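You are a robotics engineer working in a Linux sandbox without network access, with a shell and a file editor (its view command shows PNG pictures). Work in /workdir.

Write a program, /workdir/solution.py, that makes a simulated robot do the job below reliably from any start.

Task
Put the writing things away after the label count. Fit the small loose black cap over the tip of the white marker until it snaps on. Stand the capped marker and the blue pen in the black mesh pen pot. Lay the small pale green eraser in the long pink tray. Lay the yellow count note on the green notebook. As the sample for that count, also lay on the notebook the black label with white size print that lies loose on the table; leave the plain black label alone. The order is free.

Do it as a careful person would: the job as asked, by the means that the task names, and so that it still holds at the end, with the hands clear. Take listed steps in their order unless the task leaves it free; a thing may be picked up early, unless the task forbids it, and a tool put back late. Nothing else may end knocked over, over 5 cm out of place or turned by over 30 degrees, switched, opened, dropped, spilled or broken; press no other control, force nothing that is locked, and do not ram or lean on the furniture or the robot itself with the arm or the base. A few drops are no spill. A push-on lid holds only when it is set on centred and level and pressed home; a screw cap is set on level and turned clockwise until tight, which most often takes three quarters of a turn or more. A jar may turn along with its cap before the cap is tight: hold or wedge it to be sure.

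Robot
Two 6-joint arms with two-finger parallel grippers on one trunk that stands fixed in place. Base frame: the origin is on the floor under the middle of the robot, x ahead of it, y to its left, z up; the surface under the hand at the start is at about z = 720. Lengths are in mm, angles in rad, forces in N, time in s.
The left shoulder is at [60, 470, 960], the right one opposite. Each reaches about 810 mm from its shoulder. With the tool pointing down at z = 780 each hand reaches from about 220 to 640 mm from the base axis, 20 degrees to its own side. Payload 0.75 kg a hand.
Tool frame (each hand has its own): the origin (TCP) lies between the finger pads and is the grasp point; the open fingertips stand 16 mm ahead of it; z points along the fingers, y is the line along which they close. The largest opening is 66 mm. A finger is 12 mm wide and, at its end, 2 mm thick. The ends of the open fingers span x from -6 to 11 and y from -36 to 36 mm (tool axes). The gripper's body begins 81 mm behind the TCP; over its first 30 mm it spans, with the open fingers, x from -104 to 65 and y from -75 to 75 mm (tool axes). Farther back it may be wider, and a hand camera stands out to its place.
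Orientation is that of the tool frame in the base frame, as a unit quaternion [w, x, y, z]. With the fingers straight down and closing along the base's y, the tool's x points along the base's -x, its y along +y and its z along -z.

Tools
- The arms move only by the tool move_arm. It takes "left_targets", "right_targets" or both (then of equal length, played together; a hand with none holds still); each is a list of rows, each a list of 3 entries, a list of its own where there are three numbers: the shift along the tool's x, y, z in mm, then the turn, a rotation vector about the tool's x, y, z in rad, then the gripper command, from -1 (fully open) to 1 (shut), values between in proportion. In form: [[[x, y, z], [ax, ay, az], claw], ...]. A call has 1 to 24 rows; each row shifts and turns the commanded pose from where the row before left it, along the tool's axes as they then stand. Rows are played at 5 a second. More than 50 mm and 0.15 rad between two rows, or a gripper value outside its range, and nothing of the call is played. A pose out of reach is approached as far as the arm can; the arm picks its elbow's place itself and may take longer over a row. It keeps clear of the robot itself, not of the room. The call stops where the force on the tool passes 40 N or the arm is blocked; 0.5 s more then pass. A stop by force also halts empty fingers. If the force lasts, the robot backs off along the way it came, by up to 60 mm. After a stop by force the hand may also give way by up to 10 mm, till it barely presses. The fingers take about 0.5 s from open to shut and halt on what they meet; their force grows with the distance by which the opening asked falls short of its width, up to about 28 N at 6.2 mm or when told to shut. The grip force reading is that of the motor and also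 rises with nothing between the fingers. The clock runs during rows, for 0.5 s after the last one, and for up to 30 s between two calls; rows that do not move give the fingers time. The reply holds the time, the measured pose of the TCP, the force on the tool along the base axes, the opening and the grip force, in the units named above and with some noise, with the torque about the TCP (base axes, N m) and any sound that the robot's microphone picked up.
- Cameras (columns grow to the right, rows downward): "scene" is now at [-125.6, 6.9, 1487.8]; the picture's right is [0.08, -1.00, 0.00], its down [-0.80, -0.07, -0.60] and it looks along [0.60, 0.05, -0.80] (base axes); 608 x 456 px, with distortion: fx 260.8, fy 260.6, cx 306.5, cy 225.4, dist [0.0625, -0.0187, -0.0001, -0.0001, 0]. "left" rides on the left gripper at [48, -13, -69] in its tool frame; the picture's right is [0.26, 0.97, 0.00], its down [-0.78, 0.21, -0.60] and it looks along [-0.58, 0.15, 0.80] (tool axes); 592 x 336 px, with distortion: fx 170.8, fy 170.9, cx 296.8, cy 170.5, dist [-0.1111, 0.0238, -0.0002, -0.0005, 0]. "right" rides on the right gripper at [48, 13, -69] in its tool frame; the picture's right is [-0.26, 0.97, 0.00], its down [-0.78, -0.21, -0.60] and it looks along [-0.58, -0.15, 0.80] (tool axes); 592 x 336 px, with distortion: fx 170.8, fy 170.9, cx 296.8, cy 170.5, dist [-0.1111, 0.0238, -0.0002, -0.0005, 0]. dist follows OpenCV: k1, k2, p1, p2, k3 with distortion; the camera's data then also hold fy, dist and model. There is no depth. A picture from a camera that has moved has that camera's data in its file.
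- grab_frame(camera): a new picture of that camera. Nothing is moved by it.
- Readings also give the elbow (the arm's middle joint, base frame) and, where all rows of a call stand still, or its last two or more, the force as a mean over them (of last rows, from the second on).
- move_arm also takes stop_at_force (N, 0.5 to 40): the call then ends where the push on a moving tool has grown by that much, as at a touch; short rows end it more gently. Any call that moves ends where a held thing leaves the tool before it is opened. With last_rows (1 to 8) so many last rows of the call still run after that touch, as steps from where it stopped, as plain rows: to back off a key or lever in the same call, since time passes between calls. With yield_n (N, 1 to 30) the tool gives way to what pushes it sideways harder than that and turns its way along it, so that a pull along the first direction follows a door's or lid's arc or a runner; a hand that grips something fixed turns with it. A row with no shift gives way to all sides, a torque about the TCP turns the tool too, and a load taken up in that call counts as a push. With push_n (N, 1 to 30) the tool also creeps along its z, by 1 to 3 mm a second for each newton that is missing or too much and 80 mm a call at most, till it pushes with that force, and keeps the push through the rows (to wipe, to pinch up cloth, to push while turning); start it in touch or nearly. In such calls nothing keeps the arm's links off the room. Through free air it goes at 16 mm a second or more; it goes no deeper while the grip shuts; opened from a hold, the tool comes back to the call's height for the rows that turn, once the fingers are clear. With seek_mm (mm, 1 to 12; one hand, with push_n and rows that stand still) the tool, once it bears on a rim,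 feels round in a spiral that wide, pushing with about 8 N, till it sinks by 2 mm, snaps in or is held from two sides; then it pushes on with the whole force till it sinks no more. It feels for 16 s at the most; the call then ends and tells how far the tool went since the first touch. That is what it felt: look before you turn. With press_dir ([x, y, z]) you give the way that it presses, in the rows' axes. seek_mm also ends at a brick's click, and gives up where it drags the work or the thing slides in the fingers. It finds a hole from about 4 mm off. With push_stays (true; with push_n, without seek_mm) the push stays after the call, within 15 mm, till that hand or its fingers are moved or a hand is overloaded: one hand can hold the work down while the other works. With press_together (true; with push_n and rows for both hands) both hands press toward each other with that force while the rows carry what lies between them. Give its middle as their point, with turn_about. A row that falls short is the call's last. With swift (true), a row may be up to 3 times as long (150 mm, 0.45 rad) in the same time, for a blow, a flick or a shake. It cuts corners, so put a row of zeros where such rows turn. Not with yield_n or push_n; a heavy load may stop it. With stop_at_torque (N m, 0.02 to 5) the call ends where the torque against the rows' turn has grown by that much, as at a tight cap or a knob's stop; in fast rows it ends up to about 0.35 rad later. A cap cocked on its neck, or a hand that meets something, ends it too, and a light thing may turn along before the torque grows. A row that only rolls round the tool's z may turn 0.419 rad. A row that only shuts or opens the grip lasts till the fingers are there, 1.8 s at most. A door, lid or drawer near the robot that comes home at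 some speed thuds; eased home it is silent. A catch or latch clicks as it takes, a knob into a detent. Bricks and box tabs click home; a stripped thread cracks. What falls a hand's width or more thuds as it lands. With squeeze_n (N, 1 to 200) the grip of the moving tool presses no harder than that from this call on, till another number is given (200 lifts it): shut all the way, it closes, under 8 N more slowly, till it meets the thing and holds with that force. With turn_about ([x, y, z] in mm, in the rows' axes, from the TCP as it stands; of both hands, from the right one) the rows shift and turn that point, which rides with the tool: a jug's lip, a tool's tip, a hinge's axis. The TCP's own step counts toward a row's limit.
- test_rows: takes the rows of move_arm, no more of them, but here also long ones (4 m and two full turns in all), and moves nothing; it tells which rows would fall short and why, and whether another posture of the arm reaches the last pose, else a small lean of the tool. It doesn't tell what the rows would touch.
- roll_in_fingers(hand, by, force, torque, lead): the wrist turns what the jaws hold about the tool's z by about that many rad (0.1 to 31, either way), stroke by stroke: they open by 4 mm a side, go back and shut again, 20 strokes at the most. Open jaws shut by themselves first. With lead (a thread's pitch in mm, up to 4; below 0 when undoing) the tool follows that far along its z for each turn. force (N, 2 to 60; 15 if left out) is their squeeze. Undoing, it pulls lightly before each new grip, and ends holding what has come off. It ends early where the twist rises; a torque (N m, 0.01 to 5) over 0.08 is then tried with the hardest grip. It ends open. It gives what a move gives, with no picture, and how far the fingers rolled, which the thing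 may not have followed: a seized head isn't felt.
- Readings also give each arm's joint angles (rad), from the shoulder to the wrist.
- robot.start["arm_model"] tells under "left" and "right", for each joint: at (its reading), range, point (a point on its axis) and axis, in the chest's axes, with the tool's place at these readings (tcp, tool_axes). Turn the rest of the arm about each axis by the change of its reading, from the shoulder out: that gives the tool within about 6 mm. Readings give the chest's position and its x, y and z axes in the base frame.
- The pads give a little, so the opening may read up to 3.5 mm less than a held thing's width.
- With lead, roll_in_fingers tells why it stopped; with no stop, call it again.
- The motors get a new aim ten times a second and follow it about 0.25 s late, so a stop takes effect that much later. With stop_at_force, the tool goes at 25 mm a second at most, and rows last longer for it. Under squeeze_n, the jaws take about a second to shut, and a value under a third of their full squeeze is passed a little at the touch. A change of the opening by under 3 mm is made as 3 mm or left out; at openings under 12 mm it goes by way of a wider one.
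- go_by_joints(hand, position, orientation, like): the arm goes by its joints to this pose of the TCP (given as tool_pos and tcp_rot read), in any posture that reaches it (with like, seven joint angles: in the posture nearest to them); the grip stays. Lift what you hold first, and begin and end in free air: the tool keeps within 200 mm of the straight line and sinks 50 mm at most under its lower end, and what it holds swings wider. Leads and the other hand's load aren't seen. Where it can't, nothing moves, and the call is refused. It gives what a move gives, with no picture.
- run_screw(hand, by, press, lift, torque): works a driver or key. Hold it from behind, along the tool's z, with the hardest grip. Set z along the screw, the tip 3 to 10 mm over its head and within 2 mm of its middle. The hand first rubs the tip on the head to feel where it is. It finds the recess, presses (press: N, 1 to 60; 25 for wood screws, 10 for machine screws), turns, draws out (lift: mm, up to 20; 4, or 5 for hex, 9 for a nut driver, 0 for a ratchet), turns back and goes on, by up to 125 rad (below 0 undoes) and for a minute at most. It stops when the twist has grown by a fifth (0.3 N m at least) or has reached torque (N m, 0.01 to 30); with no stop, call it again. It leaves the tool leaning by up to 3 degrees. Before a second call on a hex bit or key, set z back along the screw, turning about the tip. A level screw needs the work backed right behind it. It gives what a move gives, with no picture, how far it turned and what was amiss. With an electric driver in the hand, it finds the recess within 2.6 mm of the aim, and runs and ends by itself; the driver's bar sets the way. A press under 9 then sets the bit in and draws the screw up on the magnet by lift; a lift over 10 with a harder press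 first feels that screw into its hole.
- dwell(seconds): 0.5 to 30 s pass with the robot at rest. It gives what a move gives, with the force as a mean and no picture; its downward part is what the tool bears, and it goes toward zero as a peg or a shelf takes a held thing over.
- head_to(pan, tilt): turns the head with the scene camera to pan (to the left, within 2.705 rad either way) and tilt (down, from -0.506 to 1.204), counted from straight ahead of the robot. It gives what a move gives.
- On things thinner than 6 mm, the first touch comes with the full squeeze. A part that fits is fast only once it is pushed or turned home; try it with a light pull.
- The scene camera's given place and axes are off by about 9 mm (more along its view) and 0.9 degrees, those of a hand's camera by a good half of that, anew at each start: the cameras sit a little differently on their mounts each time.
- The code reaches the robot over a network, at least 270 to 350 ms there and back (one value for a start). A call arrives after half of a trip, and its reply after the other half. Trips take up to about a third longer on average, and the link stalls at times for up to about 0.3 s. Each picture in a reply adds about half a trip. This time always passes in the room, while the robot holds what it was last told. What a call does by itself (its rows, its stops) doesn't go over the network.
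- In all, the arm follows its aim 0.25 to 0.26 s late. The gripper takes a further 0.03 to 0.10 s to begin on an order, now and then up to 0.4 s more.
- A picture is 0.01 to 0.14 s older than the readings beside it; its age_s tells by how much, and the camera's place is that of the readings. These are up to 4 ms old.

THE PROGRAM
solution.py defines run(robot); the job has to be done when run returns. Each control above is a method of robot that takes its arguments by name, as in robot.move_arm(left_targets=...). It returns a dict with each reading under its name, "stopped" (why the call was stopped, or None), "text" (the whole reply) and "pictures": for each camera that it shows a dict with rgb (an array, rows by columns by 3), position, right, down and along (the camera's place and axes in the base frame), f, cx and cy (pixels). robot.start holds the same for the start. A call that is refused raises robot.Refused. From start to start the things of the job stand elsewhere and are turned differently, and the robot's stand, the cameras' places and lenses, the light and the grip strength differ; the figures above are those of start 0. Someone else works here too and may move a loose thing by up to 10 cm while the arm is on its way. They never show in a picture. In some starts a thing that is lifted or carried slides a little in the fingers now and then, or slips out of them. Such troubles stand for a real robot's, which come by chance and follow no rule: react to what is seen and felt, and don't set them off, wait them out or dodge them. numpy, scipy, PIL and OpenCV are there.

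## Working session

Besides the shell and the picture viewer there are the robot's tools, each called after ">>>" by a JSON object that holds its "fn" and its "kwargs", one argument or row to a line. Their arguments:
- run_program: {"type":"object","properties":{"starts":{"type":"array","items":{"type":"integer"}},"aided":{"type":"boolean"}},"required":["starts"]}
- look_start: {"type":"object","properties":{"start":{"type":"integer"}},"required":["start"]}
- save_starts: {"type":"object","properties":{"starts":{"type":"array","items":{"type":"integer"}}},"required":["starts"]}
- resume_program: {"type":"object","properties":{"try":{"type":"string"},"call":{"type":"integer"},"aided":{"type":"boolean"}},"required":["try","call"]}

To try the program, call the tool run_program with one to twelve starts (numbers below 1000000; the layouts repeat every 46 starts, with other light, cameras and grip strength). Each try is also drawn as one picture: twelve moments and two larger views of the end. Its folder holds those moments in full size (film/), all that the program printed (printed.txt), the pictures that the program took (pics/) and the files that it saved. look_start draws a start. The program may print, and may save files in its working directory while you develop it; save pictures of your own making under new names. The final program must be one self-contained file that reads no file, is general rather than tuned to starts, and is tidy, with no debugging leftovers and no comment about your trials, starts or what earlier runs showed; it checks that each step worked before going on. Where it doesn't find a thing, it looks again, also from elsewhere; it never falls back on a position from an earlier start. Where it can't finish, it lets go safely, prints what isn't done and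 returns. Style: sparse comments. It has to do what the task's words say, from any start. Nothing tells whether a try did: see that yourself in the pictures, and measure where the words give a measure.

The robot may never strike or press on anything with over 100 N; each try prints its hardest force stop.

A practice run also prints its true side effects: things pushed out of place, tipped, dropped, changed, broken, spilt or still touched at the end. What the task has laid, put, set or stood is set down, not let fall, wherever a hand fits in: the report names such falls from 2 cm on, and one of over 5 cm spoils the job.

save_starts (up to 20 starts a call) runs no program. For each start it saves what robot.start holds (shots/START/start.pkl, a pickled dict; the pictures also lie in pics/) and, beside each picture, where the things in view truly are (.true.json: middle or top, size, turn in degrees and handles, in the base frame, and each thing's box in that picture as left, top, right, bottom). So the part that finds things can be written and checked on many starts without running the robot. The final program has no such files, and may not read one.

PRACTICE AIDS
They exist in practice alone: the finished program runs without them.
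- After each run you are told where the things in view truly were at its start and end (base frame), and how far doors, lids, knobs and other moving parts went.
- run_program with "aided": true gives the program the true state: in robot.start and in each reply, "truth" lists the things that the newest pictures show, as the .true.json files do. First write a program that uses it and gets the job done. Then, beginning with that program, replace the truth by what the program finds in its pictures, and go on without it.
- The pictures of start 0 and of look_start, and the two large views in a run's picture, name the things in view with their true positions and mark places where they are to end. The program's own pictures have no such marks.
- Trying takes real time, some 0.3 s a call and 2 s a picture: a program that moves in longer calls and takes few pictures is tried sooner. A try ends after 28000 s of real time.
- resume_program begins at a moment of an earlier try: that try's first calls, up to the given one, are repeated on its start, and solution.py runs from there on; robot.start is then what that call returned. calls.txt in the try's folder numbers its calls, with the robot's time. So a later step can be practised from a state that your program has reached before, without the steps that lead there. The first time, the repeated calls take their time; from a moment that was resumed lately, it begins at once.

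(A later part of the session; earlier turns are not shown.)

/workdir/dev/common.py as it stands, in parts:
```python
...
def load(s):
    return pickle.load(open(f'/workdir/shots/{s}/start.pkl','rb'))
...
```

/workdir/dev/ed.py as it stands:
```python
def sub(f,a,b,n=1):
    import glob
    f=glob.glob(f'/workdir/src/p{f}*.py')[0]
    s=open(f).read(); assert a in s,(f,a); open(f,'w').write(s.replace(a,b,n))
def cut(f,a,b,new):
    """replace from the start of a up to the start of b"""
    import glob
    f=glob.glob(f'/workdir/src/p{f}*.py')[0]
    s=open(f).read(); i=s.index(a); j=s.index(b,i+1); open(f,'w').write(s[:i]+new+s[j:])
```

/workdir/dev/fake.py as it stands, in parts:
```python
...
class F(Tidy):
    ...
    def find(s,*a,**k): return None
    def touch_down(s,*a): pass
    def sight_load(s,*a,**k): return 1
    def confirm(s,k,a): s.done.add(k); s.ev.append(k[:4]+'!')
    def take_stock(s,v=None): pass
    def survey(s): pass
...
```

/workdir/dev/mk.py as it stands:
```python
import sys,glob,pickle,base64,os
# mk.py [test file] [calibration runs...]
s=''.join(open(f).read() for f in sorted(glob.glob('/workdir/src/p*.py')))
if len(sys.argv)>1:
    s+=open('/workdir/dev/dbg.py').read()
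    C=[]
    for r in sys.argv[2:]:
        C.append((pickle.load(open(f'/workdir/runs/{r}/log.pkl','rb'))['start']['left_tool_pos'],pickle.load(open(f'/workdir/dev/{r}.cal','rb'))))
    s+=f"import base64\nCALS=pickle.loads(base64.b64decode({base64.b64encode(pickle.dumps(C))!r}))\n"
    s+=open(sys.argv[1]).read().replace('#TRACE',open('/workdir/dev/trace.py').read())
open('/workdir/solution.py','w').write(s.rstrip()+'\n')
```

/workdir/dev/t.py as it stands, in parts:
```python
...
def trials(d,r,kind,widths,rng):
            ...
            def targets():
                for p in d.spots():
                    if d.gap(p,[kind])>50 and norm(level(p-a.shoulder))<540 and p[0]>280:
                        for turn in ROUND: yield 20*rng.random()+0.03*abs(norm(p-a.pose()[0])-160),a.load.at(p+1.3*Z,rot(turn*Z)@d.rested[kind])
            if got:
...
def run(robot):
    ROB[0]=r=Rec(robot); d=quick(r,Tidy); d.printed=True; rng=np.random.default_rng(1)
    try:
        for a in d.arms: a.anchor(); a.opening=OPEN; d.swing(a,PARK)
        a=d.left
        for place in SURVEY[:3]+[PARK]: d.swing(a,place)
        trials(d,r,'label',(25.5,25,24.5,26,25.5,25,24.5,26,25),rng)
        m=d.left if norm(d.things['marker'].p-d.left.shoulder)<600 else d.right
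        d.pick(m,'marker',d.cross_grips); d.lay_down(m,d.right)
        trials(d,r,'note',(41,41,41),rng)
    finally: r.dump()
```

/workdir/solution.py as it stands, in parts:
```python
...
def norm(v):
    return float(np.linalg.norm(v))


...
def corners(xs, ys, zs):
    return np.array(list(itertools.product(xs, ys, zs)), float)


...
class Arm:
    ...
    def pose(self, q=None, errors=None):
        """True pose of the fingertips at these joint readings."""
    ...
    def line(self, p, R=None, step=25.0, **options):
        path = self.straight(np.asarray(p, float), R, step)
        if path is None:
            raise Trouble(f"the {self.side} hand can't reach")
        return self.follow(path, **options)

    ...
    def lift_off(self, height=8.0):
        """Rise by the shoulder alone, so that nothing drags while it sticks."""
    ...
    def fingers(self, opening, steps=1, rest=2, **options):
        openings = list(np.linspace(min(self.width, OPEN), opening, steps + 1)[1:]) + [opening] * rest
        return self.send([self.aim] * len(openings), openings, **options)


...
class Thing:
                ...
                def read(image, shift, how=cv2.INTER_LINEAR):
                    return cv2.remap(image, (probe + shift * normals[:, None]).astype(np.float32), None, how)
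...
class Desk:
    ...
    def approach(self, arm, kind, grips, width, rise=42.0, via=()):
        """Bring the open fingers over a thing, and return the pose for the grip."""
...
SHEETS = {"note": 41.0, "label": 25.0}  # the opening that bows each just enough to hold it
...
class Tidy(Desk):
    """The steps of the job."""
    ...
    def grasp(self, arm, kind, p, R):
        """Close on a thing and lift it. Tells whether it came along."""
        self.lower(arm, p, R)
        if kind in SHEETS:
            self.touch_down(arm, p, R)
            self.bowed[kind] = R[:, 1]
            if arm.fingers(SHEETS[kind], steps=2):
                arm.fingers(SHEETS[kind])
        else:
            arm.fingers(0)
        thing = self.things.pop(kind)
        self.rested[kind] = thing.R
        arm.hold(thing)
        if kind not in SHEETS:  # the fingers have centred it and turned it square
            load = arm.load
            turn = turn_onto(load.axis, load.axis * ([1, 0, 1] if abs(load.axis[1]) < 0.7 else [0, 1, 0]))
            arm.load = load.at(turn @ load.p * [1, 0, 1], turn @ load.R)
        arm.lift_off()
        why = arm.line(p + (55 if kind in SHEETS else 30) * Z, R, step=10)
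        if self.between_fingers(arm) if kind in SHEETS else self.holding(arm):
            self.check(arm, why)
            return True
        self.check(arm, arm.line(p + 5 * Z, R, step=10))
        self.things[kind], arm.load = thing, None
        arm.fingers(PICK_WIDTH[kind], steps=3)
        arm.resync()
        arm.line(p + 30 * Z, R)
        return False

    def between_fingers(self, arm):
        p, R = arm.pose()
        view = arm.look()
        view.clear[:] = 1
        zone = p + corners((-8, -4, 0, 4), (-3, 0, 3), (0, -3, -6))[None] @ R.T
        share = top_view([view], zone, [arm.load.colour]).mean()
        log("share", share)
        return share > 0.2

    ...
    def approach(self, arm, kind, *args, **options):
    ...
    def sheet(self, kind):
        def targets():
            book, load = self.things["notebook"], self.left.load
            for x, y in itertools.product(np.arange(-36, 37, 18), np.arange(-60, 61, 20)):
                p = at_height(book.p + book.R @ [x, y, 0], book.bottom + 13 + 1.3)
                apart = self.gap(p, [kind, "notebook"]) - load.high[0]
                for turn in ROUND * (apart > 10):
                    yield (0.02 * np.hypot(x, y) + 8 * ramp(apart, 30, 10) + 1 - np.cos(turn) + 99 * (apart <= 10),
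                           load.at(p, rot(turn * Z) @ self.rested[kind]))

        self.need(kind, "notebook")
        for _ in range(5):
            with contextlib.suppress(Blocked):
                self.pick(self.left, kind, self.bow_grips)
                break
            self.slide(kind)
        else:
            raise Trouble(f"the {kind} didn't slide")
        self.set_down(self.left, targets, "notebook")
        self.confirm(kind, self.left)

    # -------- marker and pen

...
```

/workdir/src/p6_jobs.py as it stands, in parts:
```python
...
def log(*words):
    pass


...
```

View /workdir/start0/pics/000_scene.png

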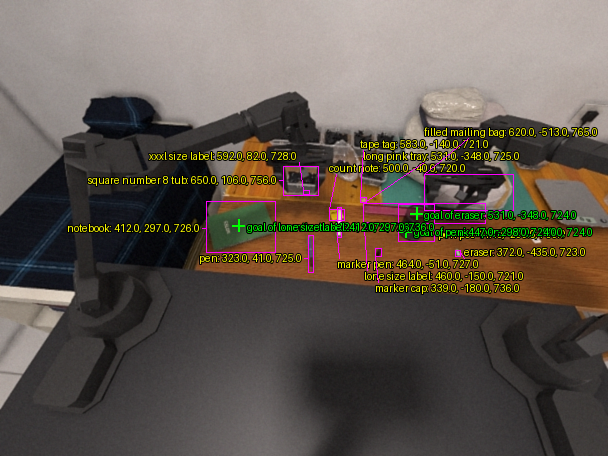

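```bash
cd /workdir; cat dev/off.py; python3 - <<'E'
import json,glob
for s in (0,1,4):
    for f in glob.glob(f'shots/{s}/pics/*scene*.true.json')+glob.glob(f'shots/{s}/*scene*.true.json'):
        T=json.load(open(f))
        T=T if isinstance(T,list) else T.get('things',T)
        for t in T:
            if 'label' in t['name'] or 'tag' in t['name'] or 'note' in t['name']: print(s,t['name'],t.get('centre'),t.get('size'))
E
```

```text
import sys,pickle,time,importlib; sys.path.insert(0,'/workdir/dev')
import glob,os
src=''.join(open(f).read() for f in sorted(glob.glob('/workdir/src/p*.py')))
exec(compile(src,'src','exec'))
np.set_printoptions(precision=1,suppress=True,linewidth=200)
class Replay:
    def __init__(s,run):
        D=pickle.load(open(f'/workdir/runs/{run}/log.pkl','rb')); s.start=D['start']; s.log=D['log']; s.truth={}
        for rep in [s.start]+[l[2] for l in s.log]:
            for t in rep.get('truth') or []: s.truth.setdefault(t['name']+('_top' if 'top' in t else ''),t)
    def grab_frame(s,camera): return s.cur
    def views(s,arms):
        out=[]
        for n,kw,rep in s.log:
            if n=='grab_frame':
                s.cur=rep; c=kw['camera']
                out.append(View(rep['pictures'][c]) if c=='scene' else arms[c].look())
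            elif 'left_tool_pos' in rep:
                for a in arms.values(): a.take(rep)
        return out
def lm_err(v,T):
    out=[]
    for n,z in(('lone size label',720.7),('tape tag',721),('stray blank label',720.7)):
        if n not in T: continue
        p=np.mean(T[n]['own_corners'],0) if 'own_corners' in T[n] else np.array(T[n]['centre'])
        if (v.p[2]-720)/norm(p-v.p)<0.55: continue
        G=grid(p[0]-25,p[0]+25,p[1]-25,p[1]+25,.5,z)
        if not v.sees(G).all(): continue
        o=v.sample(G).astype(float); d=np.linalg.norm(o-np.median(o.reshape(-1,3),0),axis=-1); b=(d>0.5*np.percentile(d,97)).astype(np.uint8)
        n_,lab,st,ce=cv2.connectedComponentsWithStats(b); i=1+np.argmax(st[1:,4])
        mo=cv2.moments(cv2.convexHull(np.argwhere(lab==i).astype(np.int32)))
        if 200<mo['m00']/4<600: out.append((n[:4],np.array([mo['m10'],mo['m01']])/mo['m00']*.5-25))
    return out
def calibrated(run,cal=None):
    r=Replay(run); A={s:Arm(r,s) for s in('left','right')}
    c=pickle.load(open(f'/workdir/dev/{cal or run}.cal','rb'))
    for s,a in A.items(): a.errors,a.mount=c[s]
    V=r.views(A)
    if not cal: V[0].p,V[0].R=c['scene']
    return r,A,V
RUNS=[f'005_start{s}' for s in(0,1,4,9,11,16)]
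def gauge(V,T): return np.r_[np.median([e for v in V[1:] for n,e in lm_err(v,T)],0),0]
def overlay(v,things,size=380,pad=14):
    uv=np.vstack([v.project(np.vstack(t.pieces())) for t in things]); c=(uv.min(0)+uv.max(0))/2; h=(uv.max(0)-uv.min(0)).max()/2+pad; s=size/2/h
    M=np.array([[s,0,size/2-s*c[0]],[0,s,size/2-s*c[1]]]); im=cv2.warpAffine(v.rgb[...,::-1],M,(size,size),flags=cv2.INTER_CUBIC)
    for t in things:
        for col,l,here,n in t.outline(v):
            for p in here: cv2.circle(im,tuple(np.int32((M@np.r_[p,1])*8)),8,(0,255,0) if t.kind!='notebook' else (0,0,255),-1,shift=3)
    cv2.putText(im,' '.join(f'{t.kind} {t.match:.2f}' for t in things),(2,12),0,.45,(0,255,255))
    return im
def sheet(ims,cols,name='a'):
    ims=list(ims)+[np.zeros_like(ims[0])]*(-len(ims)%cols)
    cv2.imwrite(f'/workdir/dev/v/{name}.png',np.vstack([np.hstack(ims[i:i+cols]) for i in range(0,len(ims),cols)]))
def RV(run):
    """desk and views by call number (1-based, as in dbg.txt) of a full run"""
    r=Replay(run); d=Tidy(r); c=pickle.load(open(f'/workdir/runs/{run}/cal.pkl','rb')); V={}
    for a in d.arms: a.errors,a.mount=c[a.side]
    d.head=c['scene']; A={a.side:a for a in d.arms}; T={}
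    for i,(n,kw,rep) in enumerate(r.log):
        for t in rep.get('truth') or []: T={**T,t['name']+('_top' if 'top' in t else ''):t}
        if n=='grab_frame':
            r.cur=rep; V[i+1]=v=d.look(A.get(kw['camera'])); v.T=T; v.cam=kw['camera']; v.poses={a.side:a.pose() for a in d.arms}
        elif 'left_tool_pos' in rep:
            for a in d.arms: a.take(rep)
    if c["scene"]: d.measure([v for i,v in V.items() if i<=38])
    return d,V
def full(v,things=(),s=1.0,tag=''):
    im=v.rgb[...,::-1].copy(); im[v.clear==0]=im[v.clear==0]//2+np.uint8([0,0,50])
    im=cv2.resize(im,None,fx=s,fy=s,interpolation=cv2.INTER_CUBIC)
    for t in things:
        for col,l,here,n in t.outline(v):
            for p in here: cv2.circle(im,tuple(np.int32(np.clip((p+.5)*s-.5,-9999,9999)*8)),8,(0,255,0),-1,shift=3)
    cv2.putText(im,tag+' '+' '.join(f'{t.kind} {t.match:.2f}' for t in things),(2,12),0,.45,(0,255,255))
    out=np.zeros((int(336*s),int(592*s),3),np.uint8); h,w=min(im.shape[0],out.shape[0]),min(im.shape[1],out.shape[1]); out[:h,:w]=im[:h,:w]
    return out
def thing(k,p,yaw=0,up=False):
    m=resting(k,upright=up or k=='pot'); return m.at(at_height(p,p[2] if len(p)>2 else m.p[2]),rot(np.radians(yaw)*Z)@m.R)
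def crop(v,things=(),box=(230,10,390,200),s=2,tag=''):
    c=v.clear; v.clear=np.ones_like(c); im=full(v,things,s,''); v.clear=c
    im=im[box[1]*s:box[3]*s,box[0]*s:box[2]*s].copy(); cv2.putText(im,tag,(2,12),0,.45,(0,255,255)); return im
0 count note [500.0, -40.0, 720.0] None
0 notebook [412.0, 297.0, 726.0] [155.0, 210.0, 13.0]
0 lone size label [460.0, -150.0, 721.0] None
0 xxxl size label [592.0, 82.0, 728.0] None
0 tape tag [583.0, -140.0, 721.0] [20.0, 26.0, 0.0]
1 count note [450.0, 10.0, 720.0] None
1 notebook [293.0, 278.0, 726.0] [155.0, 210.0, 13.0]
1 lone size label [410.0, -100.0, 721.0] None
1 xxxl size label [542.0, 132.0, 728.0] None
1 xxxl size label [548.0, 124.0, 729.0] None
1 xxxl size label [556.0, 115.0, 727.0] None
1 xxxl size label [550.0, 164.0, 729.0] None
1 xxxl size label [569.0, 107.0, 730.0] None
1 xxxl size label [561.0, 157.0, 732.0] None
1 xxxl size label [571.0, 125.0, 730.0] None
4 count note [400.0, 10.0, 720.0] None
4 notebook [261.0, 254.0, 726.0] [155.0, 210.0, 13.0]
4 lone size label [360.0, -100.0, 721.0] None
4 xxxl size label [492.0, 132.0, 728.0] None
4 xxxl size label [498.0, 124.0, 729.0] None
4 xxxl size label [500.0, 164.0, 729.0] None
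4 xxxl size label [511.0, 157.0, 732.0] None
4 xxxl size label [519.0, 107.0, 730.0] None
```

```bash
cd /workdir; python3 - <<'E'
import json,glob,pickle
for s in range(0,12):
    seen={}
    for f in glob.glob(f'shots/{s}/pics/*.true.json')+glob.glob(f'shots/{s}/*.true.json'):
        T=json.load(open(f))
        T=T if isinstance(T,list) else T.get('things',T)
        for t in T:
            if t['name'] in('stray blank label','count note','lone size label'): seen[t['name']]=(t.get('centre'),t.get('own_corners') if 'stray' in t['name'] else '')
    print(s,seen)
D=pickle.load(open('runs/021_start23/log.pkl','rb'))
names={}
for n,kw,rep in D['log']:
    for t in rep.get('truth') or []: names.setdefault(t['name'],t)
for k,t in names.items(): print(k,t.get('centre'),t.get('own_corners') if 'blank' in k else '')
E
```

```text
0 {'count note': ([500.0, -40.0, 720.0], ''), 'lone size label': ([460.0, -150.0, 721.0], '')}
1 {'count note': ([450.0, 10.0, 720.0], ''), 'lone size label': ([410.0, -100.0, 721.0], '')}
2 {'count note': ([450.0, 60.0, 720.0], ''), 'lone size label': ([410.0, -50.0, 721.0], ''), 'stray blank label': ([602.0, -8.0, 721.0], [[590.0, -15.0, 721.0], [602.0, -22.0, 721.0], [614.0, 0.0, 721.0], [601.0, 6.0, 721.0]])}
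3 {'count note': ([450.0, 60.0, 720.0], ''), 'lone size label': ([410.0, -50.0, 721.0], '')}
4 {'count note': ([400.0, 10.0, 720.0], ''), 'lone size label': ([360.0, -100.0, 721.0], '')}
5 {'count note': ([450.0, 60.0, 720.0], ''), 'lone size label': ([410.0, -50.0, 721.0], '')}
6 {'count note': ([500.0, 10.0, 720.0], ''), 'lone size label': ([460.0, -100.0, 721.0], '')}
7 {'count note': ([500.0, -40.0, 720.0], ''), 'lone size label': ([460.0, -150.0, 721.0], ''), 'stray blank label': ([652.0, -108.0, 721.0], [[640.0, -115.0, 721.0], [652.0, -122.0, 721.0], [664.0, -100.0, 721.0], [651.0, -94.0, 721.0]])}
8 {'count note': ([500.0, -40.0, 720.0], ''), 'lone size label': ([460.0, -150.0, 721.0], '')}
9 {'count note': ([450.0, 60.0, 720.0], ''), 'lone size label': ([410.0, -50.0, 721.0], '')}
10 {'count note': ([500.0, 10.0, 720.0], ''), 'lone size label': ([460.0, -100.0, 721.0], ''), 'stray blank label': ([652.0, -58.0, 721.0], [[640.0, -65.0, 721.0], [652.0, -72.0, 721.0], [664.0, -50.0, 721.0], [651.0, -44.0, 721.0]])}
11 {'count note': ([500.0, -40.0, 720.0], ''), 'lone size label': ([460.0, -150.0, 721.0], '')}
marker pen [414.0, -1.0, 727.0] 
pen pot None 
pen [254.0, 13.0, 725.0] 
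eraser [269.0, -253.0, 723.0] 
pen tray None 
count note [450.0, 10.0, 720.0] 
notebook [331.0, 239.0, 726.0] 
lone size label [410.0, -100.0, 721.0] 
xxxl size label [542.0, 132.0, 728.0] 
long pink tray [475.0, -285.0, 725.0] 
marker cap [289.0, -130.0, 736.0] 
filled mailing bag [570.0, -463.0, 765.0] 
tape tag [533.0, -90.0, 721.0] 
sack of cloth offcuts [671.0, -424.0, 770.0] 
number 7 tub [678.0, -134.0, 742.0] 
count slip [400.0, -650.0, 720.0] 
stray blank label [602.0, -58.0, 721.0] [[590.0, -65.0, 721.0], [602.0, -72.0, 721.0], [614.0, -50.0, 721.0], [601.0, -44.0, 721.0]]
xxl size label [551.0, 148.0, 727.0] 
blank label [670.0, -13.0, 722.0] [[681.0, -21.0, 722.0], [682.0, -7.0, 722.0], [659.0, -4.0, 722.0], [657.0, -18.0, 722.0]]
square number 8 tub [600.0, 156.0, 756.0] 
clear plastic bag [704.0, -2.0, 752.0] 
number 6 tub [729.0, 154.0, 753.0] 
```

```bash
cd /workdir; python3 - <<'E'
import pickle,glob
for run in sorted(glob.glob('runs/02[0-3]_*/log.pkl'))[::2]:
    D=pickle.load(open(run,'rb'))['log']; L=[(i,kw,rep) for i,(n,kw,rep) in enumerate(D) if n=='move_arm' and 'left_targets' in kw]
    print(run); shown=0
    for j,(i,kw,rep) in enumerate(L[1:-3],1):
        o=[round((1-x[2])*33,1) for x in kw['left_targets']]; w0=L[j-1][2]['left_grip_width']
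        prev=round((1-L[j-1][1]['left_targets'][-1][2])*33,1)
        if 15<o[-1]<44 and prev-o[-1]>6 and rep['left_tool_pos'][2]<742 and shown<7:
            shown+=1
            print('  ',w0,o,'->',[(L[k][2]['left_grip_width'],'S'+L[k][2]['stopped'][15] if L[k][2]['stopped'] else '') for k in range(j,j+5) if k<len(L)])
E
```

```text
runs/020_start0/log.pkl
   31.9 [28.8, 25.7, 22.6, 19.5, 19.5, 19.5] -> [(17.8, 'S5'), (17.5, ''), (20.4, ''), (17.5, ''), (17.5, '')]
   33.4 [29.9, 26.4, 23.0, 19.5, 19.5, 19.5] -> [(19.0, ''), (19.7, ''), (19.7, ''), (19.7, ''), (19.7, '')]
   32.9 [29.5, 26.2, 22.9, 19.5, 19.5, 19.5] -> [(19.7, ''), (17.0, ''), (19.9, ''), (19.7, ''), (17.0, '')]
   33.1 [28.8, 24.6, 20.3, 16.0, 16.0, 16.0] -> [(16.8, 'S5'), (16.8, ''), (13.9, ''), (13.9, ''), (16.8, '')]
   32.9 [28.7, 24.4, 20.2, 16.0, 16.0, 16.0] -> [(16.3, ''), (16.3, ''), (16.3, ''), (16.3, ''), (16.3, '')]
   32.9 [28.7, 24.4, 20.2, 16.0, 16.0, 16.0] -> [(16.3, 'S5'), (13.4, ''), (13.4, ''), (13.7, ''), (16.6, '')]
   52.3 [48.7, 45.1, 41.6, 38.0, 38.0, 38.0] -> [(38.4, ''), (36.7, 'S3'), (36.7, ''), (36.7, ''), (36.7, '')]
runs/021_start15/log.pkl
   32.0 [28.9, 25.8, 22.6, 19.5, 19.5, 19.5] -> [(20.5, ''), (19.0, 'S2'), (19.0, ''), (19.0, ''), (19.0, '')]
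   52.0 [48.5, 45.0, 41.5, 38.0, 38.0, 38.0] -> [(36.8, 'S5'), (36.5, ''), (36.5, ''), (36.5, ''), (36.5, '')]
runs/021_start26/log.pkl
   32.0 [28.9, 25.8, 22.6, 19.5, 19.5, 19.5] -> [(17.7, 'S5'), (17.5, ''), (17.7, ''), (18.6, ''), (18.6, '')]
   51.8 [48.3, 44.9, 41.5, 38.0, 38.0, 38.0] -> [(39.1, ''), (37.5, 'S3'), (37.5, ''), (37.5, ''), (37.5, '')]
runs/021_start38/log.pkl
   32.0 [28.9, 25.8, 22.6, 19.5, 19.5, 19.5] -> [(19.5, 'S6'), (19.5, ''), (19.5, ''), (19.5, ''), (19.5, '')]
   51.2 [47.9, 44.6, 41.3, 38.0, 38.0, 38.0] -> [(38.1, ''), (37.1, 'S1'), (37.1, ''), (37.1, ''), (37.1, '')]
runs/022_start0/log.pkl
   31.7 [28.8, 25.9, 23.0, 23.0, 23.0] -> [(23.3, ''), (21.8, 'S3'), (21.8, ''), (21.8, ''), (21.8, '')]
   32.9 [29.6, 26.3, 23.0, 23.0, 23.0] -> [(23.3, ''), (22.8, ''), (22.8, ''), (22.8, ''), (22.8, '')]
   32.6 [29.1, 25.5, 22.0, 22.0, 22.0] -> [(22.1, ''), (21.4, ''), (21.4, ''), (21.4, ''), (21.4, '')]
   33.4 [29.6, 25.8, 22.0, 22.0, 22.0] -> [(20.9, ''), (23.0, ''), (23.0, ''), (23.0, ''), (32.4, '')]
   32.4 [28.6, 24.8, 21.0, 21.0, 21.0] -> [(21.8, ''), (20.9, 'S4'), (20.9, ''), (20.9, ''), (20.9, '')]
   32.9 [28.9, 25.0, 21.0, 21.0, 21.0] -> [(19.7, 'S4'), (19.7, ''), (19.4, ''), (19.4, ''), (19.4, '')]
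   52.1 [48.9, 45.7, 42.5, 42.5, 42.5] -> [(42.0, 'S5'), (42.0, ''), (42.2, ''), (42.2, ''), (42.2, '')]
runs/022_start9/log.pkl
   32.0 [29.0, 26.0, 23.0, 23.0, 23.0] -> [(21.6, ''), (20.9, ''), (24.1, ''), (24.1, ''), (21.2, '')]
   33.5 [30.0, 26.5, 23.0, 23.0, 23.0] -> [(24.5, ''), (22.7, 'S3'), (22.7, ''), (22.7, ''), (22.7, '')]
   32.8 [29.2, 25.6, 22.0, 22.0, 22.0] -> [(21.2, ''), (20.5, ''), (20.5, ''), (20.5, ''), (20.5, '')]
   32.8 [29.2, 25.6, 22.0, 22.0, 22.0] -> [(22.0, ''), (21.6, ''), (21.6, ''), (21.6, ''), (21.6, '')]
   33.1 [29.1, 25.0, 21.0, 21.0, 21.0] -> [(19.4, 'S5'), (19.4, ''), (19.4, ''), (19.4, ''), (19.4, '')]
   33.5 [29.3, 25.2, 21.0, 21.0, 21.0] -> [(22.0, ''), (20.2, 'S3'), (20.2, ''), (20.2, ''), (20.2, '')]
   52.2 [49.0, 45.7, 42.5, 42.5, 42.5] -> [(43.9, ''), (42.1, 'S3'), (42.1, ''), (42.1, ''), (42.1, '')]
runs/023_start1/log.pkl
   32.8 [29.1, 25.5, 25.5, 25.5] -> [(25.2, ''), (26.3, ''), (26.3, ''), (26.3, ''), (26.3, '')]
   33.1 [29.1, 25.0, 25.0, 25.0] -> [(24.8, ''), (24.5, ''), (24.5, ''), (24.5, ''), (24.5, '')]
   33.5 [29.0, 24.5, 24.5, 24.5] -> [(23.0, ''), (22.7, ''), (22.7, ''), (22.7, ''), (25.6, '')]
   33.5 [29.8, 26.0, 26.0, 26.0] -> [(26.3, ''), (25.9, ''), (25.9, ''), (25.9, ''), (25.9, '')]
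   32.8 [29.1, 25.5, 25.5, 25.5] -> [(26.3, ''), (25.9, ''), (25.9, ''), (25.9, ''), (25.9, '')]
   33.1 [29.1, 25.0, 25.0, 25.0] -> [(25.2, ''), (24.8, ''), (24.8, ''), (24.8, ''), (24.8, '')]
   32.8 [28.6, 24.5, 24.5, 24.5] -> [(24.8, ''), (24.5, 'S4'), (24.5, ''), (24.5, ''), (24.5, '')]
runs/023_start9/log.pkl
   33.1 [29.3, 25.5, 25.5, 25.5] -> [(26.3, ''), (24.8, ''), (24.8, ''), (24.8, ''), (24.8, '')]
   33.5 [29.2, 25.0, 25.0, 25.0] -> [(26.6, ''), (24.8, ''), (24.8, ''), (24.8, ''), (24.8, '')]
   33.5 [29.0, 24.5, 24.5, 24.5] -> [(26.3, ''), (24.5, 'S4'), (24.5, ''), (24.5, ''), (24.5, '')]
   33.5 [29.8, 26.0, 26.0, 26.0] -> [(25.6, ''), (25.6, ''), (25.6, ''), (25.6, ''), (25.6, '')]
   32.8 [29.1, 25.5, 25.5, 25.5] -> [(27.0, ''), (25.2, ''), (25.2, ''), (25.2, ''), (25.2, '')]
   33.5 [29.2, 25.0, 25.0, 25.0] -> [(23.8, ''), (23.0, ''), (25.6, ''), (25.6, ''), (25.6, '')]
   32.4 [28.4, 24.5, 24.5, 24.5] -> [(23.0, ''), (22.7, ''), (22.7, ''), (25.6, ''), (22.7, '')]
```

```bash
cd /workdir; cp -r src /tmp/src_023; python3 - <<'E'
import sys; sys.path.insert(0,'dev')
from ed import *
sub(6,'''            if arm.fingers(SHEETS[kind], steps=2):
                arm.fingers(SHEETS[kind])
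''','''            self.bow(arm, SHEETS[kind] - min(self.doubt, 2))
''')
sub(6,'''        arm.lift_off()
        why = arm.line(p + (55 if kind in SHEETS else 30) * Z, R, step=10)
''','''        arm.lift_off()
        if kind in SHEETS:
            self.bow(arm, SHEETS[kind] - 3)
        why = arm.line(p + (46 if kind in SHEETS else 30) * Z, R, step=10)
''')
sub(6,'''    def between_fingers(self, arm):
''','''    def bow(self, arm, opening):
        """Close to an opening and stay there; the gripper would make up an overshoot by a step of 3 mm."""
        for _ in range(2):
            if arm.width > opening + 2:
                arm.fingers(opening, steps=2 if arm.width > opening + 6 else 1)
        arm.opening = min(opening, arm.width)

    def between_fingers(self, arm):
''')
sub(6,'corners((-8, -4, 0, 4), (-3, 0, 3), (0, -3, -6))','corners((-7, -4, -1), (-3, 0, 3), (0, -3, -6))')
sub(6,'''        self.confirm(kind, self.left)
''','''        self.confirm(kind, self.left)
        self.printed = False
''')
s=open('dev/t.py').read()
s=s.replace("(25.5,25,24.5,26,25.5,25,24.5,26,25)","(25,)*5").replace("(41,41,41)","(41,)*4").replace("0.03*abs(norm(p-a.pose()[0])-160)","0.06*abs(norm(p-a.pose()[0])-220)")
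open('dev/t.py','w').write(s)
s=open('dev/fake.py').read()
s=s.replace("    def touch_down(s,*a): pass\n","    def touch_down(s,*a): pass\n    def between_fingers(s,*a): return True\n    def approach(s,*a,**k): s.printed=True; return Tidy.approach(s,*a,**k)\n")
open('dev/fake.py','w').write(s)
E
python3 dev/mk.py dev/t.py 005_start{0,1,4,9,11,16}; python3 -c "import ast;ast.parse(open('solution.py').read())"
```

```text
(no output)
```

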